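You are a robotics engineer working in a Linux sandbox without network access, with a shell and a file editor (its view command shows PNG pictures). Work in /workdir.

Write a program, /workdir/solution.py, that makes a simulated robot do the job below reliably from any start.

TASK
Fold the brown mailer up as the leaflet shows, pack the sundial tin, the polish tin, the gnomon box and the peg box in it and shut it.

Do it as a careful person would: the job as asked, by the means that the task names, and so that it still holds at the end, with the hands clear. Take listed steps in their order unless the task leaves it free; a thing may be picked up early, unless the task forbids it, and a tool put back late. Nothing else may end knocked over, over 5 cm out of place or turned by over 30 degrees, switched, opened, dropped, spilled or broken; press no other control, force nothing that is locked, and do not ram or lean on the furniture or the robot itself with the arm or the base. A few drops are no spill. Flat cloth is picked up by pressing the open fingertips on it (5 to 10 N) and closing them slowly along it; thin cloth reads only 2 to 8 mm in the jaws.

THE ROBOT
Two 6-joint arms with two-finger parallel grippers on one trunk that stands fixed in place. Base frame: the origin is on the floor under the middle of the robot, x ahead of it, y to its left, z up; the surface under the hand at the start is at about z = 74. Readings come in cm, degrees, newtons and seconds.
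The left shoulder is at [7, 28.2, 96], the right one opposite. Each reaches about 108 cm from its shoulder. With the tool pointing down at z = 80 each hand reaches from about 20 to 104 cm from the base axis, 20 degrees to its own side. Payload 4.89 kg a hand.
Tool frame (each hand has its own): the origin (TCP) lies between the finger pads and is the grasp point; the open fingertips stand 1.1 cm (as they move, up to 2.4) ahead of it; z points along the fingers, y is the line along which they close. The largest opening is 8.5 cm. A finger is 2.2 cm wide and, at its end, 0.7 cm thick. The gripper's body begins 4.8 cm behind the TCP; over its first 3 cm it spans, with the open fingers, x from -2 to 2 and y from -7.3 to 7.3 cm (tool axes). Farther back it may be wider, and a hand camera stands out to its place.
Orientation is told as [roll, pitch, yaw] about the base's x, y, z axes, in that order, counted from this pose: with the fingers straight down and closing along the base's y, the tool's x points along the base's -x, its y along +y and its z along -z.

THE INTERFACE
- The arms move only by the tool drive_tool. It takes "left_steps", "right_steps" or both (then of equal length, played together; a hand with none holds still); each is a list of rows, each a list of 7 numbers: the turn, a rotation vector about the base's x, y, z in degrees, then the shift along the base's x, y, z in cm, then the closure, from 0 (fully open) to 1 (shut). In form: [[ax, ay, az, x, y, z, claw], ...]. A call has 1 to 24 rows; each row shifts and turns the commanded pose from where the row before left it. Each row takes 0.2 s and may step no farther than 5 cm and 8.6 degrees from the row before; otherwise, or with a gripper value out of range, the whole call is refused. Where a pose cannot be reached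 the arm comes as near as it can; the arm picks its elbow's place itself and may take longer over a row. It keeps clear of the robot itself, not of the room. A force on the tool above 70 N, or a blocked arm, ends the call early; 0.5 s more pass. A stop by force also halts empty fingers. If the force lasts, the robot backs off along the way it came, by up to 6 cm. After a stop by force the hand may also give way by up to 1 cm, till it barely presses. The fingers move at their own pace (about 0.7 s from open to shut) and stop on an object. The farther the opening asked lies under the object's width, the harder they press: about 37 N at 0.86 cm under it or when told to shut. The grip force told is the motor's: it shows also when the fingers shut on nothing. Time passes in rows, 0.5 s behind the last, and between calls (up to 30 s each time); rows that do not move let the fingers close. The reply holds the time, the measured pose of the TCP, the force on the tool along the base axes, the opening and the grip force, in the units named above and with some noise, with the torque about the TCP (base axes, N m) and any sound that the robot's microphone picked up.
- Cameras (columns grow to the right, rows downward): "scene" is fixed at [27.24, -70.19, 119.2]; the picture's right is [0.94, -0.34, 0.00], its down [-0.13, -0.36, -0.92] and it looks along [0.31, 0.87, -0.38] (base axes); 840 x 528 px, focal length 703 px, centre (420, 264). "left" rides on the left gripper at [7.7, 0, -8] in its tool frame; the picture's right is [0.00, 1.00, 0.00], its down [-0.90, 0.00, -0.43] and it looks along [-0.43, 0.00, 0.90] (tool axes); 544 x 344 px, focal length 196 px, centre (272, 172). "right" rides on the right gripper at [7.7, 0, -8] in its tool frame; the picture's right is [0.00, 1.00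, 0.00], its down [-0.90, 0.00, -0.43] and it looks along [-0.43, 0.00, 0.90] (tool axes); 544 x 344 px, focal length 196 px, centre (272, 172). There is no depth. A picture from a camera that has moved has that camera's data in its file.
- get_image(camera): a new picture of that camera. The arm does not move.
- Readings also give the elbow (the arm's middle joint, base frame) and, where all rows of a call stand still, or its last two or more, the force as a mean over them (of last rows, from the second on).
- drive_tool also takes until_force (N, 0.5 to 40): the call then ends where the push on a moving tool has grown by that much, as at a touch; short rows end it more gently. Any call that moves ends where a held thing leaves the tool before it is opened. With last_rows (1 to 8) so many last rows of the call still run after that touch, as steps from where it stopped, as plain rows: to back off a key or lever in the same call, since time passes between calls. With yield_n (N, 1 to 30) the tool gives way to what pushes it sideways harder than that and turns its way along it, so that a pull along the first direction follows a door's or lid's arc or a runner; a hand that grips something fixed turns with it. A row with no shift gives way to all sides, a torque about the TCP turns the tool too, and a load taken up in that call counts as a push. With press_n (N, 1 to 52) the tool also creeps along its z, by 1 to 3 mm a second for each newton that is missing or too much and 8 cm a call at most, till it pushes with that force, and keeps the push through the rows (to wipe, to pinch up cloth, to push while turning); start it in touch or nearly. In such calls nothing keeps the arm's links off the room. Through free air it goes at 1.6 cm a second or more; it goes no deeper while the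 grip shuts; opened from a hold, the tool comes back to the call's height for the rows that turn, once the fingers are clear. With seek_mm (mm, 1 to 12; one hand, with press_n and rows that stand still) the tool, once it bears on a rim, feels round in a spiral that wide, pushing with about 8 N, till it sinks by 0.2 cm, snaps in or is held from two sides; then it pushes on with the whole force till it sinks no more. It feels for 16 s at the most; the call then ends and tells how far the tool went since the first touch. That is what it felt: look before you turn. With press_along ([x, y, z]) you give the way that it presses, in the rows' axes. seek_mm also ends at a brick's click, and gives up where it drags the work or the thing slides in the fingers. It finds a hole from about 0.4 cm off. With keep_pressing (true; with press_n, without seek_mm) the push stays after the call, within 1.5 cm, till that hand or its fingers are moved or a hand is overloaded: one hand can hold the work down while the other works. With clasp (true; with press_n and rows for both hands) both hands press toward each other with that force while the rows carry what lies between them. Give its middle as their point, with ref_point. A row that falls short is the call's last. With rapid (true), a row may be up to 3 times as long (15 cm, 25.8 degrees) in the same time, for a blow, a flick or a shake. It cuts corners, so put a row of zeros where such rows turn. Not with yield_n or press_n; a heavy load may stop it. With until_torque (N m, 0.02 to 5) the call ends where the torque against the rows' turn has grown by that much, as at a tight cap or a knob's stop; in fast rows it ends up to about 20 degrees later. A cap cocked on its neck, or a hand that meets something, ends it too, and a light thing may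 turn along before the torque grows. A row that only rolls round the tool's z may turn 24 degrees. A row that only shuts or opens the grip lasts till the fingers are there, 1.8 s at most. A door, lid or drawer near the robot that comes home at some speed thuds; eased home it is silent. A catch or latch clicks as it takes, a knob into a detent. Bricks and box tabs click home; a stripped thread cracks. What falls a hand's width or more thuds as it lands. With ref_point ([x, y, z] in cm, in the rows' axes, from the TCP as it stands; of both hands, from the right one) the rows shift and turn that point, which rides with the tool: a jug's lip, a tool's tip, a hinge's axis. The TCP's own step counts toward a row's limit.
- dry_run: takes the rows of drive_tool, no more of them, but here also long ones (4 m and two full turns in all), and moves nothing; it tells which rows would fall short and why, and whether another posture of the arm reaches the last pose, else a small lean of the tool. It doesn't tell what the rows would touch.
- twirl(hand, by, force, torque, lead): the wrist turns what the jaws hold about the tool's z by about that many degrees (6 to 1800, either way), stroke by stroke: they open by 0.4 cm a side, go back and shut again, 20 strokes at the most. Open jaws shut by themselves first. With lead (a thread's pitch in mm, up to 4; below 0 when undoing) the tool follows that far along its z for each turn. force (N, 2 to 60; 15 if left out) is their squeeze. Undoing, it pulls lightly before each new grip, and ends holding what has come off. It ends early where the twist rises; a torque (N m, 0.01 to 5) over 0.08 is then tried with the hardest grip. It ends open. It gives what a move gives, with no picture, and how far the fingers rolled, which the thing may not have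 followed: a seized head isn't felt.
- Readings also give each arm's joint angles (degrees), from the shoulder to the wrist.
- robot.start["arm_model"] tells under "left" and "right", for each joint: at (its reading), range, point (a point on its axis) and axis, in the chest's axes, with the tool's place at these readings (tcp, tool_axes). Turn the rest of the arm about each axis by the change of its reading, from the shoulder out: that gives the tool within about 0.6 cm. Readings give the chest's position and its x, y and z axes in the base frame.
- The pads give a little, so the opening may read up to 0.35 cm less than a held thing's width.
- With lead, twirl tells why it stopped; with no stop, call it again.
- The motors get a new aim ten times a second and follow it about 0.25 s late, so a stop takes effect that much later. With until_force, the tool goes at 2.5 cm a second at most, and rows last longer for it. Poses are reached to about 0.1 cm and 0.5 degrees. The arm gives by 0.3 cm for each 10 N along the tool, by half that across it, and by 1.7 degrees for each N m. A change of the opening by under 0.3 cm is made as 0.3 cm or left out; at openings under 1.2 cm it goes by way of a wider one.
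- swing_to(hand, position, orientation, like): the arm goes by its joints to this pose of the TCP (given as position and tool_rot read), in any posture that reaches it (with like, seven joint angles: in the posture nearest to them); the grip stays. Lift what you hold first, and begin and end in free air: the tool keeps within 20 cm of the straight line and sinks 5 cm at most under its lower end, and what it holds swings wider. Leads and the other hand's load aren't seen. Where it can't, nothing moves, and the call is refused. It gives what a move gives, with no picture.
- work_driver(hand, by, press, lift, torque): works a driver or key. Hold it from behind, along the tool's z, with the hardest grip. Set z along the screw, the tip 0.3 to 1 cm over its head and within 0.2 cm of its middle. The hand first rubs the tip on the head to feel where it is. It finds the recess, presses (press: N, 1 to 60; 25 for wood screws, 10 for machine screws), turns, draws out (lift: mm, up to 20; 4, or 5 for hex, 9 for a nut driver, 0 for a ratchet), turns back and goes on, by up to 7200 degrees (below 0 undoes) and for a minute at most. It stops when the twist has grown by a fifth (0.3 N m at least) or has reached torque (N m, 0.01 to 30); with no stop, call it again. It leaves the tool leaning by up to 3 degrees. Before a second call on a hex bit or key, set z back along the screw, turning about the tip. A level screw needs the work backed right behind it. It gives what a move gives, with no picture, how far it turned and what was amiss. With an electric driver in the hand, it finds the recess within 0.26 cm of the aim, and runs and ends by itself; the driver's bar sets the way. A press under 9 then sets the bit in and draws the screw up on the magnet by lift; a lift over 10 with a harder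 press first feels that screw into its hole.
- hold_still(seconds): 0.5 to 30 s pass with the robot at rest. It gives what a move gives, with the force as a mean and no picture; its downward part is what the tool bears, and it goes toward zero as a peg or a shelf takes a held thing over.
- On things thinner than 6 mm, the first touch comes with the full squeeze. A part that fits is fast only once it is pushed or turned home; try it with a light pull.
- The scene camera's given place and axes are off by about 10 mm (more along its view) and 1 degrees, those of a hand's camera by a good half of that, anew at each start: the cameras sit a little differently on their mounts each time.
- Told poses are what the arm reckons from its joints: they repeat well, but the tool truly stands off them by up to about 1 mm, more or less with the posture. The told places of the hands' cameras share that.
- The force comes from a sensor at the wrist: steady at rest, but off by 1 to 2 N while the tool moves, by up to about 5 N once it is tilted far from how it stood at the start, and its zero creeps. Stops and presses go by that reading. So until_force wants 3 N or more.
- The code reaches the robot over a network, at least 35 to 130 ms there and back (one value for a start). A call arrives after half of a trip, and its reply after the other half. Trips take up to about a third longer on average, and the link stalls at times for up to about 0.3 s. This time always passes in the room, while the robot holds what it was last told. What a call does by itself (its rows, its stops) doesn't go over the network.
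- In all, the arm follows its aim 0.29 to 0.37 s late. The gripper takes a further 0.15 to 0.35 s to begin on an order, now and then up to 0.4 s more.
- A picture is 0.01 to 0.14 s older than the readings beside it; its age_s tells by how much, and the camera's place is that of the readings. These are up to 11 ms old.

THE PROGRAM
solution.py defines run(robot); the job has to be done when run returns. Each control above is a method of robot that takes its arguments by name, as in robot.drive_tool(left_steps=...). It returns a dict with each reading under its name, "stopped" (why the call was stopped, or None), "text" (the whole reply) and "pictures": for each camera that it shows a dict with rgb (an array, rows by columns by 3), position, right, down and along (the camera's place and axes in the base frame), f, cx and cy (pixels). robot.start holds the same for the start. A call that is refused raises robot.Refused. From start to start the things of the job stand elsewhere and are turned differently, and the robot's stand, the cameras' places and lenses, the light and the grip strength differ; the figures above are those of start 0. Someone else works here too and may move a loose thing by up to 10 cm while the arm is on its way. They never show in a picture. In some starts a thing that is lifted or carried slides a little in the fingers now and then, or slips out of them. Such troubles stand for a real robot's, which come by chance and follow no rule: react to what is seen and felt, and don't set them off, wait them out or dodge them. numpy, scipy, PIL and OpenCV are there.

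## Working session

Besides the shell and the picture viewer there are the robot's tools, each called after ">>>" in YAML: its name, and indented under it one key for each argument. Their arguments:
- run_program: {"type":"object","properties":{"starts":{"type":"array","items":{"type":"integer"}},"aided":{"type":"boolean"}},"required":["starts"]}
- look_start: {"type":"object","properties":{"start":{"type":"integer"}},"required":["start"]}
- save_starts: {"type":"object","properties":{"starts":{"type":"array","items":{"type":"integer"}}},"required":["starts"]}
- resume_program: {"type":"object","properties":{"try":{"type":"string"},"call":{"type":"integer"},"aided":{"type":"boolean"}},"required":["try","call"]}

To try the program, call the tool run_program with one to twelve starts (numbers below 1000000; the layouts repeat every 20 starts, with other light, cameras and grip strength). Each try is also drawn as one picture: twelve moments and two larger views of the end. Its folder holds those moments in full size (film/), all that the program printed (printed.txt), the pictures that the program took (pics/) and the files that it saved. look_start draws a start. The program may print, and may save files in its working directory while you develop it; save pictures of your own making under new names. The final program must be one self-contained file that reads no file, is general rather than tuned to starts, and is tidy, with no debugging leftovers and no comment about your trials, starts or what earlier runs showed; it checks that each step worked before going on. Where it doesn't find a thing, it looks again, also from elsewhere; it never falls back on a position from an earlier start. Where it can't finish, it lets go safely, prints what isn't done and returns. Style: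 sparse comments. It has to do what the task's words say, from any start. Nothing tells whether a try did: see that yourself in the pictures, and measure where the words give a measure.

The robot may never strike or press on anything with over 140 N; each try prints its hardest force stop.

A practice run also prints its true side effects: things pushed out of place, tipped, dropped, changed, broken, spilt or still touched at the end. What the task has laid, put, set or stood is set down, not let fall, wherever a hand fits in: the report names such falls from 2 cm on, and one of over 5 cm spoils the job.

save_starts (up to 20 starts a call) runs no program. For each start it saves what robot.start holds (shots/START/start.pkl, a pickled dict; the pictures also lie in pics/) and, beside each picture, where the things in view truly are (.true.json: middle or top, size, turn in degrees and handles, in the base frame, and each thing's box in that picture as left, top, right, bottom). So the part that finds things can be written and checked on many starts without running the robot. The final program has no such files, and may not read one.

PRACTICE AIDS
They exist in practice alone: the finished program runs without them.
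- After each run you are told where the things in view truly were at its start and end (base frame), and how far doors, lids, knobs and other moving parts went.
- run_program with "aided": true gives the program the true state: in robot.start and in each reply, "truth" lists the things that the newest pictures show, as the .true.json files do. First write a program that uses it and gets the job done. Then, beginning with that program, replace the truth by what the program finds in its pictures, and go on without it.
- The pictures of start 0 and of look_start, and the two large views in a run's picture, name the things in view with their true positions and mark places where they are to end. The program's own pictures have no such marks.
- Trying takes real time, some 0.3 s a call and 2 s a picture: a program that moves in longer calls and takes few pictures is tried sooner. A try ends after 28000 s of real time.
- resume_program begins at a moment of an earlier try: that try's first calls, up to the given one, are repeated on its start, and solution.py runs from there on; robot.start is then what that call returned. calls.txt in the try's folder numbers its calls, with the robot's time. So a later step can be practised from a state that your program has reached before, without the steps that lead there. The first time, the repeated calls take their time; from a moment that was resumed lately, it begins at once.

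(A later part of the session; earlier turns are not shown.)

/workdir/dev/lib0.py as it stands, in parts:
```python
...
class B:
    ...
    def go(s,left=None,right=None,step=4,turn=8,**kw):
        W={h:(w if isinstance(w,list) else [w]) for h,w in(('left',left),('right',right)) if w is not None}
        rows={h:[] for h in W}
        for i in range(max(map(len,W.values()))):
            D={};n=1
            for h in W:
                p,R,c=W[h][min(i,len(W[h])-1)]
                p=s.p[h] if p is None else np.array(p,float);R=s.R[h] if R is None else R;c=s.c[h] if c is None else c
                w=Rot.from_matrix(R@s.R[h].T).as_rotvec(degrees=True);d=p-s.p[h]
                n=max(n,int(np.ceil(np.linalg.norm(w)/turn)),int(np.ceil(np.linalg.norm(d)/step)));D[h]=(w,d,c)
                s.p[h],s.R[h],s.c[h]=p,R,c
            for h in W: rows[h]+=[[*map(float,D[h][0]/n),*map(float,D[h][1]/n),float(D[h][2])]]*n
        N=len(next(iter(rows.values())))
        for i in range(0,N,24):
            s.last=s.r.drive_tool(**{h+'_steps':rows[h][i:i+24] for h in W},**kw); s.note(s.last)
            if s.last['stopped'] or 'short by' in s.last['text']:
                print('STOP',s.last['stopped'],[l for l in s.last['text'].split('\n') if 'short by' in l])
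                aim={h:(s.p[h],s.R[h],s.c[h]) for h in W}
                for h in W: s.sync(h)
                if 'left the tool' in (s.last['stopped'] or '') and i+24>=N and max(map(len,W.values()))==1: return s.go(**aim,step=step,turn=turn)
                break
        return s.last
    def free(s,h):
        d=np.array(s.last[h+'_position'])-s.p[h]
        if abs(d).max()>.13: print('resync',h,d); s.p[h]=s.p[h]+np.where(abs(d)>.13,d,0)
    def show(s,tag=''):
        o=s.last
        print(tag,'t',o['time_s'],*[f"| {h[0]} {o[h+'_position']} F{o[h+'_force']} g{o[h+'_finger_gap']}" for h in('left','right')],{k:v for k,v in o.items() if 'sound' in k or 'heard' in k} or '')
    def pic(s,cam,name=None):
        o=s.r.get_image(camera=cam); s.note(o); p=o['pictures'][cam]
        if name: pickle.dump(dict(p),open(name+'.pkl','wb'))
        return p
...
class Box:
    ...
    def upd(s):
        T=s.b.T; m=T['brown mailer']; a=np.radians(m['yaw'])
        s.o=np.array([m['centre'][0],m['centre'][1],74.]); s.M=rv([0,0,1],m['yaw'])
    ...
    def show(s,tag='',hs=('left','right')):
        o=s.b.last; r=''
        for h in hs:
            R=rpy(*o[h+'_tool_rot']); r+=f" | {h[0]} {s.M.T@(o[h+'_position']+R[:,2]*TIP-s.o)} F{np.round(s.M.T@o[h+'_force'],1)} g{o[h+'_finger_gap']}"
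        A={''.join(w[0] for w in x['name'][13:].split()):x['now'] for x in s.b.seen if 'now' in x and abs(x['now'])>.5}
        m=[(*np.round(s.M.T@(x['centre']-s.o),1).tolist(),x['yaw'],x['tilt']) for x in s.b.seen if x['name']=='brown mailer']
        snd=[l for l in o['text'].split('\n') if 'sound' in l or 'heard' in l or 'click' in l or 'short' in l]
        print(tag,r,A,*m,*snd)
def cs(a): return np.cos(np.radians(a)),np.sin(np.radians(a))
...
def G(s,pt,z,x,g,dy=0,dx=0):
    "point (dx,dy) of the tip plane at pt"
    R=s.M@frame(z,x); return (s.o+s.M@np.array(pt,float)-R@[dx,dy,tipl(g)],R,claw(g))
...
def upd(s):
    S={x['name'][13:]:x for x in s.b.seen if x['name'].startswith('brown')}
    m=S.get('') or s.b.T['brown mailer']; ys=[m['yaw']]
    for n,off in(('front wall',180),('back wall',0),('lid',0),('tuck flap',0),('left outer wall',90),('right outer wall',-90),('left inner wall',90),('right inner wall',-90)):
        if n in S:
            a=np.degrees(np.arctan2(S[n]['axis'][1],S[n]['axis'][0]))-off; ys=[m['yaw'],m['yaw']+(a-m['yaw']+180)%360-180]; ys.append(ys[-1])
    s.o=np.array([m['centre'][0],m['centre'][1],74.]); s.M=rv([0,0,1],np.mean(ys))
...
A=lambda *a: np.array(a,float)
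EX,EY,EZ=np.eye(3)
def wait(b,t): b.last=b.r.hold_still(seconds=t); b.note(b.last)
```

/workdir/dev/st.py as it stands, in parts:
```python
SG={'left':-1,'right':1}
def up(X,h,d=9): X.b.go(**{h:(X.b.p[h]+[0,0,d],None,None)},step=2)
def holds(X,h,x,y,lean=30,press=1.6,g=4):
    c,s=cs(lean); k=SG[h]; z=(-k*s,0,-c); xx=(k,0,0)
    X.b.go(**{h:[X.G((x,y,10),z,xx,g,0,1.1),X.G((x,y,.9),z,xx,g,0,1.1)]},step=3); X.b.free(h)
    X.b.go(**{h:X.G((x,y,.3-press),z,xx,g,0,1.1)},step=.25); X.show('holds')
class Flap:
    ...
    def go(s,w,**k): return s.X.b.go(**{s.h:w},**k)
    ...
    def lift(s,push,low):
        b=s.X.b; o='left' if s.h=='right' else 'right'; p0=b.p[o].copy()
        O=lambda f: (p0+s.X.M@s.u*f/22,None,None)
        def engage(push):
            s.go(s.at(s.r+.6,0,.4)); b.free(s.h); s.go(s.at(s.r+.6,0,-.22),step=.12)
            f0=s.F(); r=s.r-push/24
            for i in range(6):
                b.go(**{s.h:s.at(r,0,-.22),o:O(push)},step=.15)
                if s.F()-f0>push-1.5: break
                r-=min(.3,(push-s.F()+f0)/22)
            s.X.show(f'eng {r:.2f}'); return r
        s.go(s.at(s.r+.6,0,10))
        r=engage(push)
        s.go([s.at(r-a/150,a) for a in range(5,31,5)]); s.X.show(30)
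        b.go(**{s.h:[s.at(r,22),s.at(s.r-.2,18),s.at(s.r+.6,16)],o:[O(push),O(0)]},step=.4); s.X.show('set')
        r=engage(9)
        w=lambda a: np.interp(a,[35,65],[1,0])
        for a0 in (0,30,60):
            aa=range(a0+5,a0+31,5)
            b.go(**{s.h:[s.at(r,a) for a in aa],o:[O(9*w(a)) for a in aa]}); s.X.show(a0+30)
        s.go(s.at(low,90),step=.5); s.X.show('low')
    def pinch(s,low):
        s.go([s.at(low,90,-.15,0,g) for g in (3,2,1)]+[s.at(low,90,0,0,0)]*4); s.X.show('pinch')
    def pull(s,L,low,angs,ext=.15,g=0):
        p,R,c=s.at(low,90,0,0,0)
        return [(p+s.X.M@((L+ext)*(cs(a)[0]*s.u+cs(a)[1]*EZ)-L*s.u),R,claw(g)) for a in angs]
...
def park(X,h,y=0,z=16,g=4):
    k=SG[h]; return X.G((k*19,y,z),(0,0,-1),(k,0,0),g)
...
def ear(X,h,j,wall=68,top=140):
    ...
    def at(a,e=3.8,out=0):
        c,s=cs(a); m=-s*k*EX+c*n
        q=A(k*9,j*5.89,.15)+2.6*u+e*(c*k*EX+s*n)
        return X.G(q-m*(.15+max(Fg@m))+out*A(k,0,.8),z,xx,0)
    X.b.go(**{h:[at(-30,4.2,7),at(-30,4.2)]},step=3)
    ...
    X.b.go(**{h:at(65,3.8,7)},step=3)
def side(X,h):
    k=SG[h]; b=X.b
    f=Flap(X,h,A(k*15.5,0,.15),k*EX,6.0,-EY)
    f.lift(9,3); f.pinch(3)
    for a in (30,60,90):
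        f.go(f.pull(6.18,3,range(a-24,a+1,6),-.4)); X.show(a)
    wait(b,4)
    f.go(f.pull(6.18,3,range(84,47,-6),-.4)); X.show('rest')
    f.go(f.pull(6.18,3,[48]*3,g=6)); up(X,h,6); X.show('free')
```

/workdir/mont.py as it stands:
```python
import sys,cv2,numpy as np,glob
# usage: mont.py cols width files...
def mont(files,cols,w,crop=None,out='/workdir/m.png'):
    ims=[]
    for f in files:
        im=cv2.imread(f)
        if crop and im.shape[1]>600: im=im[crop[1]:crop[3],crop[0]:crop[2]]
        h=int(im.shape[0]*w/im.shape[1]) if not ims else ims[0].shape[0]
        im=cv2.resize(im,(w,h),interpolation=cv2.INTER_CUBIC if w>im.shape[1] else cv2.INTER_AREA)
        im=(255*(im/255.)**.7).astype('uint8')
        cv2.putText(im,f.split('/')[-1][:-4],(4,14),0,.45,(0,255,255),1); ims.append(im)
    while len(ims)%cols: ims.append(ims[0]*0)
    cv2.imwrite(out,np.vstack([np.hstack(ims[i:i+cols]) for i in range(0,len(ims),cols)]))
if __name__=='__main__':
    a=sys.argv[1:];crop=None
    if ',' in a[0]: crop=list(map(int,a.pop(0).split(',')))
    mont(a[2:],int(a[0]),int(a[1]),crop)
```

```bash
cd /workdir && ./G | head -6;  ./G | tail -n +7| sed 's/| l [^|]*|/|/'; python3 mont.py 200,100,700,450 2 700 $(./L)/pics/*[1-9]*_scene.png; tail -2 $(./L)/calls.txt
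```

```text
holds | l [-2.98 2.39 0.62] F[-2.3 -5.2 35. ] g4.15 | r [18.96 -10.11 15.88] F[-0.2 0.3 -0.2] g4.0 {bw: 65.9, l: 1.1, fw: 1.3} (0.0, 0.0, 0.1, -89.0, 0)
eng 4.96 | l [-2.97 2.09 0.6 ] F[1. 6. 30.5] g4.25 | r [3.13 -9.49 0.03] F[1.3 -16.7 3.4] g4.19 {fw: 1.2, bw: 65.6, l: 1.0} (0.0, 0.1, 0.1, -89.0, 0)
30 | l [-3.03 2.11 0.59] F[-0.1 5.3 30.7] g4.19 | r [3.2 -8.72 2.41] F[1.7 -14.8 1.3] g4.15 {fw: 25.2, bw: 65.2, l: 0.9} (-0.1, 0.3, 0.1, -88.0, 0)
set | l [-3.01 2.36 0.59] F[-2.6 -6.4 34.2] g4.25 | r [3.11 -10.15 1.88] F[-1. 1. -0.7] g4.0 {fw: 7.6, bw: 65.2, l: 0.9} (0.0, 0.3, 0.1, -88.0, 0)
eng 5.03 | l [-3.01 2.23 0.59] F[-1.6 -1.2 32.5] g4.19 | r [3. -9.29 0.06] F[-0.5 -8.1 3.9] g4.12 {fw: 5.2, bw: 65.2, l: 0.9} (0.0, 0.3, 0.1, -88.0, 0)
30 | l [-2.99 2.26 0.59] F[-1.5 -1. 32.3] g4.19 | r [3.03 -8.63 2.42] F[-2. -3.7 -3.8] g4.03 {fw: 29.5, bw: 65.2, l: 0.9} (0.0, 0.3, 0.1, -88.0, 0)
60 | r [3.06 -6.81 4.44] F[1. -4.4 0. ] g4.03 {fw: 56.2, bw: 65.2, l: 0.8} (0.0, 0.3, 0.1, -88.0, 0)
90 | r [3.03 -4.3 5.21] F[-0.8 -2.5 0.4] g4.03 {fw: 83.5, bw: 65.2, l: 0.8} (0.0, 0.3, 0.1, -88.0, 0)
low | r [3.05 -4.23 4.51] F[0.2 -3.5 1.4] g4.03 {fw: 83.3, bw: 65.2, l: 0.8} (0.0, 0.3, 0.1, -88.0, 0)
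over | r [3.01 -1.8 3.99] F[0.6 -3.3 4.4] g4.03 {fw: 115.3, bw: 65.2, l: 0.8} (0.0, 0.3, 0.1, -88.0, 0)
 | r [3.02 -1.78 3.98] F[0.7 -3.1 4.1] g4.03 {fw: 115.6, bw: 65.2, l: 0.8} (0.0, 0.3, 0.1, -88.0, 0)
rest | r [3.04 -7.52 5.11] F[0.3 1. -0.6] g4.0 {fw: 66.8, bw: 65.1, l: 0.8} (0.0, 0.3, 0.1, -88.0, 0)
ear | r [6.82 -3.98 3.82] F[-0.9 -1.3 0.9] {rfe: 136.5, bw: 65.1, fw: 64.6} (0.0, 0.0, 0.1, -88.0, 0)
rest | r [11.9 -4.33 3.6 ] F[-1.5 -1.1 0.1] {rfe: 78.4, bw: 65.1, fw: 62.7} (0.0, 0.1, 0.1, -88.0, 0)
ear | r [6.83 3.97 3.84] F[-0.9 -1.2 0.7] {rbe: 135.5, bw: 64.6, rlw: 1.1, rfe: 78.4, fw: 62.7, l: 0.8} (0.0, 0.1, 0.1, -87.0, 0)
rest | r [11.91 4.33 3.67] F[-1.9 -1.2 0.4] {rbe: 77.9, bw: 61.7, rlw: 1.1, rfe: 78.4, fw: 62.7} (0.0, 0.1, 0.1, -87.0, 0)
resync right [-0.14 -0.02 -0.01]
eng 5.47 | r [19.27 -0.06 0.05] F[8.2 -1.7 1.2] g4.09 {bw: 61.7, fw: 62.7, rfe: 78.4, rbe: 77.9} (0.0, 0.1, 0.1, -87.0, 0)
30 | r [18.59 -0.08 2.76] F[9.9 -1.6 2.5] g4.12 {riw: 14.3, rwt: 13.5, bw: 61.7, fw: 62.7, rfe: 78.4, rbe: 77.9} (0.0, 0.1, 0.1, -87.0, 0)
set | r [19.91 -0.04 1.89] F[-0.9 0.2 -0.4] g4.0 {riw: 0.6, bw: 61.7, fw: 62.7, rfe: 78.4, rbe: 77.9} (0.0, 0.1, 0.1, -87.0, 0)
eng 5.53 | r [19.27 -0.04 0.07] F[7.2 1.3 0.2] g4.09 {riw: 0.6, bw: 61.7, fw: 62.7, rfe: 78.4, rbe: 77.8} (0.0, 0.1, 0.1, -87.0, 0)
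30 | r [18.64 -0.05 2.88] F[6.6 -0.6 1.2] g4.09 {riw: 13.2, rwt: 13.3, bw: 61.7, row: 1.4, fw: 62.7, rfe: 78.4, rbe: 77.8} (0.0, 0.1, 0.1, -87.0, 0)
60 | r [16.56 -0.05 5.04] F[3.7 -0.8 2.4] g4.03 {riw: 34.1, bw: 61.7, rwt: 26.1, rfe: 78.4, rbe: 77.8, fw: 62.7} (0.0, 0.1, 0.1, -87.0, 0)
90 | r [13.67 -0.06 5.84] F[1. -1.3 2.2] g4.0 {riw: 66.0, bw: 61.7, rfe: 78.4, rwt: 25.5, rbe: 77.8, fw: 62.7} (0.0, 0.1, 0.1, -87.0, 0)
low | r [13.71 -0.06 3.25] F[1.7 0.1 2.1] g4.03 {riw: 70.2, rwt: 22.7, bw: 61.7, rfe: 78.4, rbe: 77.8, fw: 62.7} (0.0, 0.1, 0.1, -87.0, 0)
pinch | r [15.69 -0.07 3.2 ] F[4.8 0.3 0.4] g0.28 {riw: 68.8, rwt: 22.0, bw: 61.7, rfe: 78.4, rbe: 77.8, fw: 62.7} (0.0, 0.1, 0.1, -87.0, 0)
30 | r [14.77 -0.06 6.19] F[11.1 -1.6 4.1] g0.31 {riw: 44.1, rwt: 19.6, bw: 61.7, row: 28.3, rfe: 78.4, rbe: 77.8, fw: 62.7} (0.0, 0.1, 0.1, -87.0, 0)
60 | r [12.51 -0.06 8.52] F[7.9 -3.5 9.2] g0.28 {riw: 21.4, rwt: 11.6, bw: 61.7, row: 58.5, rfe: 78.4, rbe: 77.8, fw: 62.7, rlw: 1.1} (0.0, 0.1, 0.1, -87.0, 0)
90 | r [9.45 -0.08 9.39] F[2.5 -2.9 12.7] g0.28 {riw: -4.5, rwt: 7.2, bw: 61.7, row: 87.9, rfe: 88.5, rbe: 88.4, fw: 62.7, rlw: 1.1} (0.0, 0.1, 0.1, -87.0, 0)
rest | r [13.42 -0.05 7.82] F[6.5 -1.7 8.3] g0.28 {riw: 27.0, rwt: 15.9, bw: 61.7, row: 48.2, rfe: 78.4, rbe: 77.9, fw: 62.7} (0.0, 0.1, 0.1, -87.0, 0)
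free | r [13.54 -0.1 13.89] F[0.1 -0.1 -1.7] g5.95 {bw: 61.7, riw: 17.9, fw: 62.7, rwt: 11.0, l: 0.7, rlw: 1.1} (0.0, 0.1, 0.1, -87.0, 0)
94 198.7 s drive_tool
95 198.7 s get_image
```

```bash
cd /workdir && python3 - <<'EOF'
s=open('dev/st.py').read()
s=s.replace("""        r=engage(push)
        s.go([s.at(r-a/150,a) for a in range(5,31,5)]); s.X.show(30)
        b.go(**{s.h:[s.at(r,22),s.at(s.r-.2,18),s.at(s.r+.6,16)],o:[O(push),O(0)]},step=.4); s.X.show('set')
        r=engage(9)
""","""        if push:
            r=engage(push)
            s.go([s.at(r-a/150,a) for a in range(5,31,5)]); s.X.show(30)
            b.go(**{s.h:[s.at(r,22),s.at(s.r-.2,18),s.at(s.r+.6,16)],o:[O(push),O(0)]},step=.4); s.X.show('set')
        r=engage(11)
""")
i=s.index('def side(')
s=s[:i]+'''def side(X,h):
    k=SG[h]; b=X.b
    f=Flap(X,h,A(k*15.5,0,.15),k*EX,6.0,-EY)
    f.lift(0,3); f.pinch(3); e=-.2
    for a in (30,60,90):
        f.go(f.pull(6.18,3,range(a-24,a+1,6),e)); X.show(a)
        c,s=cs(a); e+=(X.M.T@b.last[h+'_force'])@A(k*c,0,s)/35
    wait(b,4)
    f.go(f.pull(6.18,3,range(84,47,-6),e)); X.show('rest')
    f.go(f.pull(6.18,3,[48]*3,e,g=5)); up(X,h,6); X.show('free')
def draw(X,h,lean=15):
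    k=SG[h]; b=X.b; c,s=cs(lean); z=(-k*s,0,-c); xx=(k,0,0)
    def at(a,dz=0,e=4.4):
        c,s=cs(a); r=5.6-(e-2.6)*1.2/2.7
        y=5.89+r*c-e*s; zz=.15+r*s+e*c
        return X.G((k*9.6,0,zz+dz),z,xx,2*(y-.3))
    b.go(**{h:[at(62,9),at(62,.8)]},step=2); b.free(h)
    b.go(**{h:at(62,-.3)},step=.15); X.show('touch')
    for a in range(66,95,4):
        b.go(**{h:[at(a,-.3)]*2}); X.show(a)
'''
open('dev/st.py','w').write(s)
EOF
cat > dev/t2.py <<'EOF'
def run(robot):
    b=B(robot); X=Box(b)
    up(X,'left',12); b.go(left=park(X,'left',-8),right=X.G((8,0,16),(-.5,0,-.866),EX,4))
    holds(X,'right',3,0,20,1.3); X.upd()
    ear(X,'left',-1,62,145); ear(X,'left',1,62,145); up(X,'left',4)
    side(X,'left'); b.pic('scene'); X.upd()
    draw(X,'left'); b.pic('scene'); b.pic('left'); b.pic('right')
EOF
./R
```

```text
(no output)
```

>>> resume_program:
  try: "020_start18"
  call: 94
  aided: true

```text
start 18: the program ran to its end; ended at 297 s after 50 calls; force stops 1, the hardest at 129 N; side effects: order box is still touched; picture: runs/021_start18/film.png
truly, at the start (base frame, cm): brown mailer middle [55.9, -6.7, 74.1], turned -89.0 degrees; sundial tin middle [54.3, -35.0, 74.9], turned -158.0 degrees; brown mailer inside top [56.3, -6.7, 74.3], turned -89.0 degrees; polish tin middle [67.1, -25.7, 74.9], turned 157.0 degrees; gnomon box middle [55.2, 33.8, 74.8], turned 89.0 degrees; peg box middle [59.8, 22.7, 74.8], turned -44.0 degrees; brown mailer right wall top middle [56.1, -22.2, 74.1], turned to 0.0 degrees (shut 90.0, open 0.0); brown mailer right outer wall middle [56.1, -19.0, 74.1], turned to -0.0 degrees (shut 90.0, open 0.0); brown mailer right front ear middle [47.4, -18.4, 74.1], turned to -0.0 degrees (shut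 90.0, open 0.0); brown mailer right inner wall middle [56.1, -25.4, 74.1], turned to 0.0 degrees (shut 90.0, open 0.0); brown mailer right back ear middle [64.7, -18.2, 74.1], turned to 0.0 degrees (shut 90.0, open 0.0); brown mailer front wall middle [47.1, -6.8, 74.1], turned to 0.0 degrees (shut 90.0, open 0.0); brown mailer left inner wall middle [55.7, 11.9, 74.1], turned to 0.0 degrees (shut 90.0, open 0.0); brown mailer back wall middle [64.7, -6.6, 74.1], turned to -0.0 degrees (shut 90.0, open 0.0); brown mailer left wall top middle [55.7, 8.8, 74.1], turned to 0.0 degrees (shut 90.0, open 0.0); brown mailer left back ear middle [64.4, 5.0, 74.1], turned to 0.0 degrees (shut 90.0, open 0.0)
truly, at the end (base frame, cm): brown mailer middle [58.1, -8.5, 74.1], turned -100.0 degrees; sundial tin middle [54.3, -35.0, 74.9], turned -158.0 degrees; brown mailer inside top [58.5, -8.5, 74.3], turned -100.0 degrees; gnomon box middle [55.2, 33.8, 74.8], turned 89.0 degrees; peg box middle [59.8, 22.7, 74.8], turned -44.0 degrees; brown mailer front wall middle [50.9, -7.2, 76.7], turned to 61.3 degrees (shut 90.0, open 0.0); brown mailer left outer wall middle [60.2, 3.6, 74.2], turned to 0.0 degrees (shut 90.0, open 0.0); brown mailer left front ear middle [53.2, 4.2, 76.7], turned to 5.8 degrees (shut 90.0, open 0.0); brown mailer left wall top middle [60.7, 6.8, 74.2], turned to -0.1 degrees (shut 90.0, open 0.0); brown mailer left back ear middle [67.2, 1.8, 76.6], turned to 0.0 degrees (shut 90.0, open 0.0); brown mailer back wall middle [65.3, -9.7, 76.7], turned to 61.6 degrees (shut 90.0, open 0.0); brown mailer right front ear middle [51.6, -17.0, 77.8], turned to 78.3 degrees (shut 90.0, open 0.0); brown mailer right outer wall middle [56.2, -19.8, 76.1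], turned to 43.1 degrees (shut 90.0, open 0.0); brown mailer right back ear middle [61.4, -18.7, 77.8], turned to 77.6 degrees (shut 90.0, open 0.0); brown mailer left inner wall middle [61.3, 9.9, 74.2], turned to 0.2 degrees (shut 90.0, open 0.0); brown mailer left lid wing middle [71.1, -0.2, 84.4], turned to 0.1 degrees (shut 90.0, open 0.0)
truly, parts that move: brown mailer right wall top turns from 90 (shut) to 0 (open) degrees: 0 at the start, 0 to 26.1 on the way, 10.4 at the end; brown mailer right outer wall turns from 90 (shut) to 0 (open) degrees: -0 at the start, -0 to 88.8 on the way, 43.1 at the end; brown mailer right front ear turns from 90 (shut) to 0 (open) degrees: -0 at the start, -0 to 136.5 on the way, 78.3 at the end; brown mailer right inner wall turns from 90 (shut) to 0 (open) degrees: 0 at the start, -5.5 to 70.2 on the way, 16.1 at the end; brown mailer right back ear turns from 90 (shut) to 0 (open) degrees: 0 at the start, 0 to 135.5 on the way, 77.6 at the end; brown mailer front wall turns from 90 (shut) to 0 (open) degrees: 0 at the start, 0 to 115.6 on the way, 61.3 at the end; brown mailer left inner wall turns from 90 (shut) to 0 (open) degrees: 0 at the start, 0 to 0.2 on the way, 0.2 at the end; brown mailer back wall turns from 90 (shut) to 0 (open) degrees: -0 at the start, -0 to 67 on the way, 61.6 at the end
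```

```bash
cd /workdir && ./G | sed 's/| r [^{]*{/{/'; python3 mont.py 200,100,700,450 2 700 $(./L)/pics/*[1-9]*_*.png; tail -2 $(./L)/calls.txt
```

```text
holds | l [-18.98 -8.16 14.45] F[0.3 -0. -0.1] g4.0 {bw: 61.7, fw: 62.7, rbe: 77.8, rfe: 78.4, row: 43.3, rwt: 10.4, riw: 16.1, l: 0.7, rlw: 1.1} (0.0, 0.0, 0.1, -87.0, 0)
STOP stopped in row 7 (left hand): the force on the tool passed its limit at 129 N (the readings are from after the stop); the commanded pose is now the measured one []
ear | l [-6.69 -4.4 3.85] F[0.7 -1.8 0.1] {fw: 80.5, lfe: 1.4, rfe: 78.4, bw: 61.9, row: 43.2, rbe: 77.7, rwt: 10.4, riw: 16.1} (1.1, 1.8, 0.1, -103.0, 0)
rest | l [-11.5 -4.5 3.86] F[1.2 -1. 0.4] {lfe: 1.4, fw: 67.0, rfe: 78.4, bw: 61.9, row: 43.2, rbe: 77.7, rwt: 10.4, riw: 16.1} (1.1, 2.0, 0.1, -105.0, 0)
ear | l [-6.77 4.19 3.8 ] F[0.5 -1.3 0.3] {fw: 66.9, lfe: 1.4, rfe: 78.4, bw: 61.9, row: 43.2, rbe: 77.7, rwt: 10.4} (1.2, 2.0, 0.1, -105.0, 0)
rest | l [-11.56 4.26 3.78] F[1. -1.1 0.1] {fw: 66.9, lfe: 1.4, rfe: 78.4, bw: 61.9, row: 43.2, rbe: 77.7, rwt: 10.4} (1.2, 2.0, 0.1, -105.0, 0)
resync left [-0.05 0.09 -0.14]
eng 3.86 | l [-17.75 0.05 0.13] F[-5.1 0.1 4.8] g4.0 {fw: 66.9, lfe: 5.3, rfe: 78.3, bw: 61.8, row: 43.1, rbe: 77.6, rwt: 10.4, riw: 16.1} (1.2, 2.1, 0.1, -104.0, 0)
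30 | l [-17.07 0.01 1.97] F[-2. 0.5 -1.2] g3.97 {fw: 64.6, lfe: 16.9, bw: 61.7, rfe: 78.3, row: 43.1, rbe: 77.6, rwt: 10.4, riw: 16.1} (1.4, 1.8, 0.2, -101.0, 0)
60 | l [-15.6 -0.03 3.43] F[-0. -0.1 -0.4] g4.0 {fw: 61.3, lfe: 5.8, bw: 61.6, rfe: 78.3, row: 43.1, rbe: 77.6, rwt: 10.4} (1.7, 1.7, 0.1, -100.0, 0)
90 | l [-13.77 -0.05 4.02] F[0.1 0.3 0.1] g4.0 {lfe: 5.8, fw: 61.3, bw: 61.6, rfe: 78.3, row: 43.1, rbe: 77.6, rwt: 10.4} (1.7, 1.7, 0.1, -100.0, 0)
low | l [-13.79 -0.06 3.16] F[0.3 -0.1 0.4] g4.0 {lfe: 5.8, fw: 61.3, bw: 61.6, rfe: 78.3, row: 43.1, rbe: 77.6, rwt: 10.4} (1.7, 1.7, 0.1, -100.0, 0)
pinch | l [-15.59 0.03 3.15] F[0.8 -0. -0.4] {lfe: 5.8, fw: 61.3, bw: 61.6, rfe: 78.3, row: 43.1, rbe: 77.6, rwt: 10.4} (1.8, 1.7, 0.1, -100.0, 0)
30 | l [-14.66 -0. 6.15] F[0.4 0.2 -0.3] {fw: 61.3, lfe: 5.8, bw: 61.6, rfe: 78.3, row: 43.1, rbe: 77.6, rwt: 10.4, riw: 16.1} (1.8, 1.7, 0.1, -100.0, 0)
60 | l [-12.41 -0.03 8.27] F[-0.3 0.3 -0.1] {fw: 61.3, lfe: 5.8, bw: 61.6, rfe: 78.3, row: 43.1, rbe: 77.6, rwt: 10.4, riw: 16.1} (1.8, 1.7, 0.1, -100.0, 0)
90 | l [-9.46 -0.01 9.05] F[0.2 0.5 0. ] {fw: 61.3, bw: 61.6, rfe: 78.3, lfe: 5.8, row: 43.1, rbe: 77.6, rwt: 10.4, riw: 16.1} (1.8, 1.7, 0.1, -100.0, 0)
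rest | l [-13.44 0.01 7.64] F[0.8 0.3 -0.6] {fw: 61.3, lfe: 5.8, bw: 61.6, rfe: 78.3, row: 43.1, rbe: 77.6, rwt: 10.4, riw: 16.1} (1.8, 1.7, 0.1, -100.0, 0)
free | l [-13.46 -0.03 13.64] F[0.6 -0.1 0. ] g4.99 {fw: 61.3, bw: 61.6, rfe: 78.3, row: 43.1, rbe: 77.6, rwt: 10.4, lfe: 5.8, riw: 16.1} (1.8, 1.7, 0.1, -100.0, 0)
touch | l [-9.4 -0.08 5.16] F[0.8 -0.2 0.2] g7.9 {fw: 61.3, lfe: 5.8, bw: 61.6, rfe: 78.3, row: 43.1, rbe: 77.6} (0.0, 0.0, 0.1, -100.0, 0)
66 | l [-9.53 -0.06 5.28] F[0.8 0.2 -0.1] g7.01 {fw: 61.3, lfe: 5.8, bw: 61.6, rfe: 78.3, row: 43.1, rbe: 77.6} (0.0, 0.0, 0.1, -100.0, 0)
70 | l [-9.53 -0.05 5.29] F[0.6 0.5 0.1] g6.2 {fw: 61.3, lfe: 5.8, bw: 61.6, rfe: 78.3, row: 43.1, rbe: 77.6} (0.0, 0.0, 0.1, -100.0, 0)
74 | l [-9.67 -0.06 5.31] F[0.8 0. 0.1] g5.39 {fw: 61.3, lfe: 5.8, bw: 61.6, rfe: 78.3, row: 43.1, rbe: 77.6} (0.0, 0.0, 0.1, -100.0, 0)
78 | l [-9.68 -0.09 5.22] F[0.9 0.1 0. ] g4.59 {fw: 61.3, lfe: 5.8, bw: 61.6, rfe: 78.3, row: 43.1, rbe: 77.6} (0.0, 0.0, 0.1, -100.0, 0)
82 | l [-9.67 -0.09 5.11] F[0.7 0.3 0. ] g3.81 {fw: 61.3, lfe: 5.8, bw: 61.6, rfe: 78.3, row: 43.1, rbe: 77.6} (0.0, 0.0, 0.1, -100.0, 0)
86 | l [-9.68 -0.08 4.91] F[1.2 -0.2 0.1] g3.13 {fw: 61.3, lfe: 5.8, bw: 61.6, rfe: 78.3, row: 43.1, rbe: 77.6} (0.0, 0.0, 0.1, -100.0, 0)
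90 | l [-9.67 -0.11 4.63] F[0.9 -0.5 0.1] g2.39 {fw: 61.3, lfe: 5.8, bw: 61.6, rfe: 78.3, row: 43.1, rbe: 77.6} (0.0, 0.0, 0.1, -100.0, 0)
94 | l [-9.68 -0.09 4.34] F[0.7 -0.1 -0.1] g1.71 {fw: 61.3, lfe: 5.8, bw: 61.6, rfe: 78.3, row: 43.1, rbe: 77.6} (0.0, 0.0, 0.1, -100.0, 0)
143 297.4 s get_image
144 297.4 s get_image
```

```bash
cd /workdir && python3 - <<'EOF'
s=open('dev/lib0.py').read()
s=s.replace("""                break
        return s.last""","""                break
        for h in W:
            if np.linalg.norm(s.last[h+'_force'])<2.5 and abs(np.array(s.last[h+'_position'])-s.p[h]).max()>.25: s.free(h)
        if s.last['stopped'] and 'limit' in s.last['stopped']: raise SystemError('force')
        return s.last""")
open('dev/lib0.py','w').write(s)
s=open('dev/st.py').read()
s=s.replace("return X.G(q-m*(.15+max(Fg@m))+out*A(k,0,.8),z,xx,0)","q=q-m*(.15+max(Fg@m)); q=q+u*max(0,1.6-q[2])/u[2]\n        return X.G(q+out*A(k,0,.8),z,xx,0)")
open('dev/st.py','w').write(s)
EOF
./R
```

```text
(no output)
```

>>> resume_program:
  try: "020_start18"
  call: 94
  aided: true

```text
start 18: the program ran to its end; ended at 304 s after 45 calls; force stops 0; side effects: order box is still touched; order box left front ear is still touched; order box left back ear is still touched; order box lid is still touched; picture: runs/022_start18/film.png
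truly, at the start (base frame, cm): brown mailer middle [55.9, -6.7, 74.1], turned -89.0 degrees; sundial tin middle [54.3, -35.0, 74.9], turned -158.0 degrees; brown mailer inside top [56.3, -6.7, 74.3], turned -89.0 degrees; polish tin middle [67.1, -25.7, 74.9], turned 157.0 degrees; gnomon box middle [55.2, 33.8, 74.8], turned 89.0 degrees; peg box middle [59.8, 22.7, 74.8], turned -44.0 degrees; brown mailer right wall top middle [56.1, -22.2, 74.1], turned to 0.0 degrees (shut 90.0, open 0.0); brown mailer right outer wall middle [56.1, -19.0, 74.1], turned to -0.0 degrees (shut 90.0, open 0.0); brown mailer right front ear middle [47.4, -18.4, 74.1], turned to -0.0 degrees (shut 90.0, open 0.0); brown mailer right inner wall middle [56.1, -25.4, 74.1], turned to 0.0 degrees (shut 90.0, open 0.0); brown mailer right back ear middle [64.7, -18.2, 74.1], turned to 0.0 degrees (shut 90.0, open 0.0); brown mailer front wall middle [47.1, -6.8, 74.1], turned to 0.0 degrees (shut 90.0, open 0.0); brown mailer left inner wall middle [55.7, 11.9, 74.1], turned to 0.0 degrees (shut 90.0, open 0.0); brown mailer back wall middle [64.7, -6.6, 74.1], turned to -0.0 degrees (shut 90.0, open 0.0); brown mailer left wall top middle [55.7, 8.8, 74.1], turned to 0.0 degrees (shut 90.0, open 0.0); brown mailer left back ear middle [64.4, 5.0, 74.1], turned to 0.0 degrees (shut 90.0, open 0.0)
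truly, at the end (base frame, cm): brown mailer middle [56.8, -7.0, 74.1], turned -89.0 degrees; sundial tin middle [54.3, -35.0, 74.9], turned -158.0 degrees; brown mailer inside top [57.2, -7.0, 74.3], turned -89.0 degrees; gnomon box middle [55.2, 33.8, 74.8], turned 89.0 degrees; peg box middle [59.8, 22.7, 74.8], turned -44.0 degrees; brown mailer left back ear middle [60.1, 2.5, 77.1], turned to 79.1 degrees (shut 90.0, open 0.0); brown mailer left front ear middle [53.2, 2.2, 77.1], turned to 82.9 degrees (shut 90.0, open 0.0); brown mailer left outer wall middle [56.6, 4.8, 75.6], turned to 30.2 degrees (shut 90.0, open 0.0); brown mailer left wall top middle [56.6, 7.6, 77.3], turned to 1.3 degrees (shut 90.0, open 0.0); brown mailer left inner wall middle [56.6, 9.1, 80.0], turned to 32.6 degrees (shut 90.0, open 0.0); brown mailer front wall middle [50.7, -7.1, 77.0], turned to 86.1 degrees (shut 90.0, open 0.0); brown mailer back wall middle [62.8, -7.0, 77.1], turned to 86.9 degrees (shut 90.0, open 0.0); brown mailer right front ear middle [53.3, -16.4, 77.1], turned to 81.7 degrees (shut 90.0, open 0.0); brown mailer right back ear middle [60.3, -16.3, 77.1], turned to 82.5 degrees (shut 90.0, open 0.0); brown mailer left lid wing middle [63.6, 3.4, 85.8], turned to 3.7 degrees (shut 90.0, open 0.0); brown mailer right outer wall middle [56.9, -18.5, 76.1], turned to 41.9 degrees (shut 90.0, open 0.0)
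truly, parts that move: brown mailer right wall top turns from 90 (shut) to 0 (open) degrees: 0 at the start, 0 to 11 on the way, 10.4 at the end; brown mailer right outer wall turns from 90 (shut) to 0 (open) degrees: -0 at the start, -0 to 48 on the way, 41.9 at the end; brown mailer right front ear turns from 90 (shut) to 0 (open) degrees: -0 at the start, -0 to 81.7 on the way, 81.7 at the end; brown mailer right inner wall turns from 90 (shut) to 0 (open) degrees: 0 at the start, 0 to 17.9 on the way, 16.1 at the end; brown mailer right back ear turns from 90 (shut) to 0 (open) degrees: 0 at the start, 0 to 82.5 on the way, 82.5 at the end; brown mailer front wall turns from 90 (shut) to 0 (open) degrees: 0 at the start, 0 to 86.1 on the way, 86.1 at the end; brown mailer left inner wall turns from 90 (shut) to 0 (open) degrees: 0 at the start, 0 to 87.2 on the way, 32.6 at the end; brown mailer back wall turns from 90 (shut) to 0 (open) degrees: -0 at the start, -0 to 86.9 on the way, 86.9 at the end
```

```bash
cd /workdir && ./G | sed 's/| r [^{]*{/{/; s/, r[a-z]*: [0-9.]*//g'; python3 mont.py 200,100,700,450 2 700 $(./L)/pics/1*_*.png; tail -14 $(./L)/calls.txt | tr '\n' ';'
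```

```text
resync left [-0.18 -0.02 -1.42]
holds | l [-18.95 -8.03 15.88] F[0. 0. -0.3] g4.0 {bw: 61.7, fw: 62.7, l: 0.7} (0.0, 0.0, 0.1, -87.0, 0)
ear | l [-6.66 -4.36 3.93] F[0.2 -1.2 0.3] {lfe: 142.5, bw: 61.7, fw: 63.9} (0.0, 0.0, 0.1, -87.0, 0)
rest | l [-11.49 -4.42 3.96] F[1.2 -0.9 -0.1] {lfe: 82.4, bw: 61.7, fw: 61.1} (0.0, 0.0, 0.1, -87.0, 0)
ear | l [-6.75 4.26 3.95] F[-0.3 -1. 0.7] {lbe: 132.1, bw: 66.4, fw: 61.1, llw: 3.7, lfe: 82.3} (0.2, 0.4, 0.1, -90.0, 0)
rest | l [-11.53 4.26 3.9 ] F[1.1 -0.9 -0.1] {lbe: 76.2, bw: 63.9, fw: 61.1, lfe: 82.3} (0.2, 0.4, 0.1, -90.0, 0)
eng 5.54 | l [-19.51 0.09 0.06] F[-12.6 -0.4 4.4] g4.15 {bw: 63.9, fw: 61.1, lfe: 82.3} (0.2, 0.4, 0.1, -90.0, 0)
30 | l [-18.78 0.08 2.93] F[-12.5 -2. 4. ] g4.15 {liw: 14.7, lwt: 13.1, bw: 63.9, fw: 61.1, lfe: 82.3} (0.2, 0.4, 0.1, -90.0, 0)
60 | l [-16.69 -0.03 5.2 ] F[-7.6 -3.3 8.8] g4.12 {liw: 51.0, lwt: 8.0, fw: 61.1, bw: 63.9, lfe: 82.3, lbe: 76.2} (0.2, 0.4, 0.1, -90.0, 0)
90 | l [-13.71 -0.07 6.08] F[-1.4 -4.9 8.3] g4.03 {liw: 86.5, fw: 61.1, lfe: 82.3, bw: 63.9, lwt: 3.8, lbe: 76.2} (0.2, 0.4, 0.1, -90.0, 0)
low | l [-13.65 0. 3.23] F[-1.4 0.2 1.7] g4.0 {liw: 87.2, lwt: 6.5, lfe: 82.3, lbe: 76.2, fw: 61.1, bw: 63.9} (0.2, 0.4, 0.1, -90.0, 0)
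pinch | l [-15.59 -0.02 3.11] F[-2.2 -0.1 0.3] g0.37 {liw: 82.1, lwt: 7.5, low: 0.9, fw: 61.1, lfe: 82.3, bw: 63.8, lbe: 76.2} (0.3, 0.4, 0.1, -89.0, 0)
30 | l [-14.72 -0.04 6.14] F[-5.2 0.3 1.1] g0.37 {liw: 56.8, lwt: 5.2, low: 29.2, fw: 61.1, bw: 63.8, lfe: 82.3, lbe: 76.2} (0.3, 0.4, 0.1, -89.0, 0)
60 | l [-12.49 -0.1 8.45] F[-3. -3.6 1.1] g0.37 {liw: 31.9, lwt: 0.6, fw: 61.1, bw: 63.8, low: 58.3, lfe: 82.3, lbe: 76.2} (0.3, 0.4, 0.1, -89.0, 0)
90 | l [-9.37 -0.21 9.4 ] F[-2.1 -6.3 4.6] g0.37 {liw: 5.4, lwt: -2.6, fw: 61.1, bw: 63.1, low: 87.8, lfe: 88.4, lbe: 88.4} (0.2, 0.4, 0.1, -89.0, 0)
rest | l [-13.51 -0.03 7.74] F[3.1 -1.2 -2.2] g0.37 {liw: 40.6, lwt: 1.5, fw: 61.1, bw: 63.1, low: 47.7, lfe: 82.4, lbe: 76.2} (0.2, 0.4, 0.1, -89.0, 0)
free | l [-13.58 0.02 13.86] F[0.2 0.3 -0.1] g4.99 {fw: 61.1, bw: 63.1, liw: 33.0, lwt: 1.5, lfe: 82.4} (0.2, 0.4, 0.1, -89.0, 0)
touch | l [-9.38 0.1 5.26] F[-0.1 -0.6 4.9] g7.9 {liw: 33.0, lwt: 1.5, low: 47.7, lbe: 75.3, lfe: 81.6, fw: 61.7, bw: 62.8} (0.0, 0.0, 0.1, -89.0, 0)
66 | l [-9.4 0.09 5.41] F[-0.3 -0.6 5.2] g6.97 {liw: 33.0, lwt: 1.5, low: 47.7, lfe: 82.4, lbe: 76.2, fw: 66.6, bw: 67.5} (0.0, 0.0, 0.1, -89.0, 0)
70 | l [-9.48 0.04 5.47] F[0.5 -0.1 4.6] g5.95 {liw: 33.0, lwt: 1.5, low: 47.7, lfe: 82.0, lbe: 76.0, fw: 71.4, bw: 72.9} (0.0, 0.0, 0.1, -89.0, 0)
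74 | l [-9.55 0.08 5.46] F[0.2 -0.3 4.6] g5.27 {liw: 33.0, lwt: 1.5, low: 47.7, lfe: 81.4, lbe: 76.1, fw: 74.6, bw: 75.6} (0.0, 0.1, 0.1, -89.0, 0)
78 | l [-9.55 0.08 5.39] F[0.2 0.4 4.5] g4.5 {liw: 32.9, lwt: 1.4, low: 45.0, lfe: 82.0, lbe: 76.3, fw: 78.6, bw: 79.7, llw: 3.7} (0.0, 0.1, 0.1, -89.0, 0)
82 | l [-9.54 0.07 5.27] F[0.6 0.1 4.3] g3.69 {liw: 32.8, lwt: 1.3, lfe: 82.6, lbe: 77.2, low: 38.1, fw: 82.5, bw: 83.3, llw: 3.7} (0.0, 0.1, 0.1, -89.0, 0)
86 | l [-9.53 0.09 5.12] F[0.8 0.1 5.9] g3.01 {liw: 32.7, lfe: 83.0, lbe: 78.1, lwt: 1.3, low: 35.0, fw: 84.1, bw: 85.0, llw: 3.7} (0.0, 0.1, 0.1, -89.0, 0)
90 | l [-9.57 0.1 4.93] F[-0.2 -0.4 8.6] g2.29 {lwt: 1.3, lbe: 78.9, liw: 32.7, lfe: 83.2, low: 35.5, fw: 85.1, bw: 85.5, llw: 3.7} (0.0, 0.1, 0.1, -89.0, 0)
94 | l [-9.63 0.19 4.78] F[0.9 0.7 10.4] g1.67 {lbe: 79.1, lfe: 82.9, low: 30.2, lwt: 1.3, liw: 32.6, fw: 86.1, bw: 86.9, llw: 3.7} (0.0, 0.1, 0.1, -89.0, 0)
126 276.4 s get_image;127 280.5 s drive_tool;128 282.7 s drive_tool;129 284.3 s drive_tool;130 285.8 s drive_tool;131 291.6 s drive_tool;132 297.5 s drive_tool;133 299.1 s drive_tool;134 300.8 s drive_tool;135 301.8 s drive_tool;136 303.4 s drive_tool;137 303.5 s get_image;138 303.5 s get_image;139 303.6 s get_image;
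```

View /workdir/m.png

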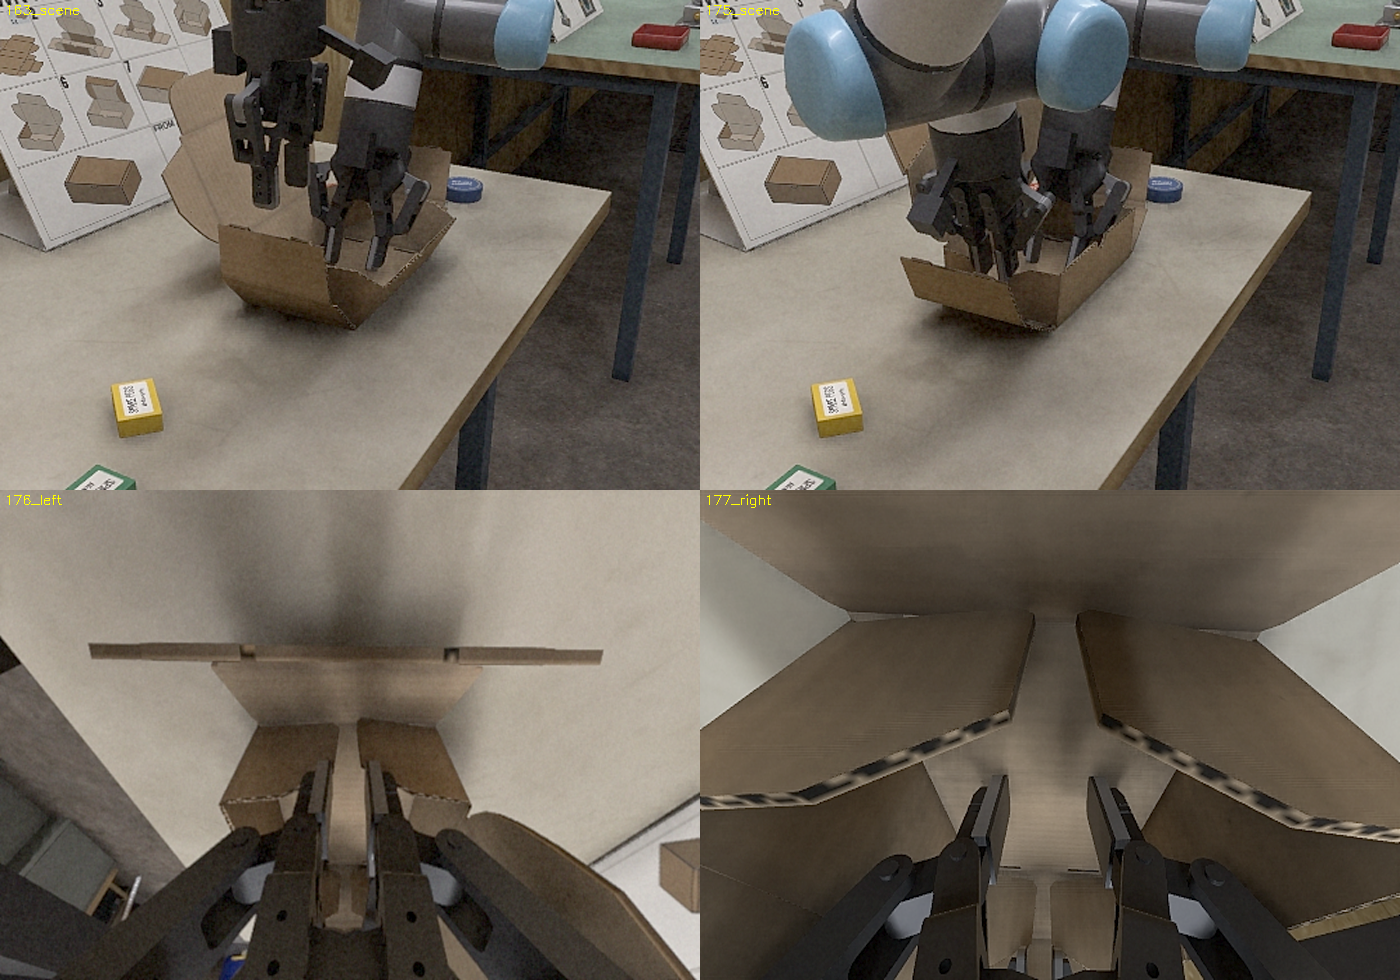

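```bash
cd /workdir && cat >> dev/st.py <<'EOF'
def roll(X,h,y=-1):
    k=SG[h]; b=X.b; z=(0,0,-1); xx=-EY
    def at(xi,xo,zz): return X.G((k*(xi+xo)/2,y,zz),z,xx,xo-xi)
    go=lambda w,**kw: b.go(**{h:w},**kw)
    go([at(19,24.5,15),at(19,24.5,7.3)])
    go(at(10.5,16,7.6),step=.7); X.show('up')
    go(at(5.6,11.1,7),step=.5); X.show('over')
    go(at(5.4,10.9,5.2),step=.3); X.show('down')
    for a in (20,35,50,62,74,86):
        c,s=cs(a); go([at(8.64-3.3*c-.15*s,np.interp(a,[20,50],[10,9.55]),5.97-3.3*s+.15*c)]*2,step=.3); X.show(a)
    go([at(8.6,9.4,2.8)]*3); X.show('pinch')
    go([at(9,9,2.8)]*3); X.show('pinch')
    b.pic('scene'); b.pic(h)
    go([at(7.5,10.5,2.8)]*3); X.show('open')
EOF
cat > dev/t2.py <<'EOF'
def run(robot):
    b=B(robot); X=Box(b)
    b.go(left=(b.p['left']+X.M@A(.8,0,-.2),None,None),step=.2); X.show()
    up(X,'right',15); X.upd(); X.show()
    roll(X,'right'); b.pic('scene'); b.pic('right')
EOF
./R
```

```text
(no output)
```

>>> resume_program:
  try: "022_start18"
  call: 136
  aided: true

```text
start 18: the program ran to its end; ended at 333 s after 19 calls; force stops 0; side effects: order box left front ear is still touched; order box left back ear is still touched; order box right inner is still touched; order box left dust is still touched; picture: runs/023_start18/film.png
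truly, at the start (base frame, cm): brown mailer middle [55.9, -6.7, 74.1], turned -89.0 degrees; sundial tin middle [54.3, -35.0, 74.9], turned -158.0 degrees; brown mailer inside top [56.3, -6.7, 74.3], turned -89.0 degrees; polish tin middle [67.1, -25.7, 74.9], turned 157.0 degrees; gnomon box middle [55.2, 33.8, 74.8], turned 89.0 degrees; peg box middle [59.8, 22.7, 74.8], turned -44.0 degrees; brown mailer right wall top middle [56.1, -22.2, 74.1], turned to 0.0 degrees (shut 90.0, open 0.0); brown mailer right outer wall middle [56.1, -19.0, 74.1], turned to -0.0 degrees (shut 90.0, open 0.0); brown mailer right front ear middle [47.4, -18.4, 74.1], turned to -0.0 degrees (shut 90.0, open 0.0); brown mailer right inner wall middle [56.1, -25.4, 74.1], turned to 0.0 degrees (shut 90.0, open 0.0); brown mailer right back ear middle [64.7, -18.2, 74.1], turned to 0.0 degrees (shut 90.0, open 0.0); brown mailer front wall middle [47.1, -6.8, 74.1], turned to 0.0 degrees (shut 90.0, open 0.0); brown mailer left inner wall middle [55.7, 11.9, 74.1], turned to 0.0 degrees (shut 90.0, open 0.0); brown mailer back wall middle [64.7, -6.6, 74.1], turned to -0.0 degrees (shut 90.0, open 0.0); brown mailer left wall top middle [55.7, 8.8, 74.1], turned to 0.0 degrees (shut 90.0, open 0.0); brown mailer left back ear middle [64.4, 5.0, 74.1], turned to 0.0 degrees (shut 90.0, open 0.0)
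truly, at the end (base frame, cm): brown mailer middle [56.8, -7.2, 74.1], turned -89.0 degrees; sundial tin middle [54.3, -35.0, 74.9], turned -158.0 degrees; brown mailer inside top [57.2, -7.2, 74.3], turned -89.0 degrees; gnomon box middle [55.2, 33.8, 74.8], turned 89.0 degrees; peg box middle [59.8, 22.7, 74.8], turned -44.0 degrees; brown mailer right wall top middle [56.9, -16.4, 80.2], turned to 41.5 degrees (shut 90.0, open 0.0); brown mailer right inner wall middle [56.9, -15.1, 77.8], turned to 116.6 degrees (shut 90.0, open 0.0); brown mailer right outer wall middle [56.9, -16.6, 77.1], turned to 88.9 degrees (shut 90.0, open 0.0); brown mailer right front ear middle [53.6, -16.2, 77.0], turned to 89.5 degrees (shut 90.0, open 0.0); brown mailer right back ear middle [60.2, -16.2, 77.0], turned to 89.5 degrees (shut 90.0, open 0.0); brown mailer left back ear middle [60.0, 2.0, 77.0], turned to 87.1 degrees (shut 90.0, open 0.0); brown mailer left front ear middle [53.4, 1.7, 77.0], turned to 91.3 degrees (shut 90.0, open 0.0); brown mailer left outer wall middle [56.7, 4.5, 75.9], turned to 37.0 degrees (shut 90.0, open 0.0); brown mailer left wall top middle [56.7, 7.1, 77.9], turned to 1.3 degrees (shut 90.0, open 0.0); brown mailer left inner wall middle [56.6, 8.3, 80.8], turned to 32.6 degrees (shut 90.0, open 0.0); brown mailer left lid wing middle [63.1, 3.2, 85.8], turned to -0.3 degrees (shut 90.0, open 0.0)
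truly, parts that move: brown mailer right wall top turns from 90 (shut) to 0 (open) degrees: 0 at the start, 0 to 56.5 on the way, 41.5 at the end; brown mailer right outer wall turns from 90 (shut) to 0 (open) degrees: -0 at the start, -0 to 90.5 on the way, 88.9 at the end; brown mailer right front ear turns from 90 (shut) to 0 (open) degrees: -0 at the start, -0 to 90.2 on the way, 89.5 at the end; brown mailer right inner wall turns from 90 (shut) to 0 (open) degrees: 0 at the start, 0 to 134.4 on the way, 116.6 at the end; brown mailer right back ear turns from 90 (shut) to 0 (open) degrees: 0 at the start, 0 to 90.2 on the way, 89.5 at the end; brown mailer front wall turns from 90 (shut) to 0 (open) degrees: 0 at the start, 0 to 89.9 on the way, 89.9 at the end; brown mailer left inner wall turns from 90 (shut) to 0 (open) degrees: 0 at the start, 0 to 87.2 on the way, 32.6 at the end; brown mailer back wall turns from 90 (shut) to 0 (open) degrees: -0 at the start, -0 to 90.3 on the way, 90.3 at the end
```

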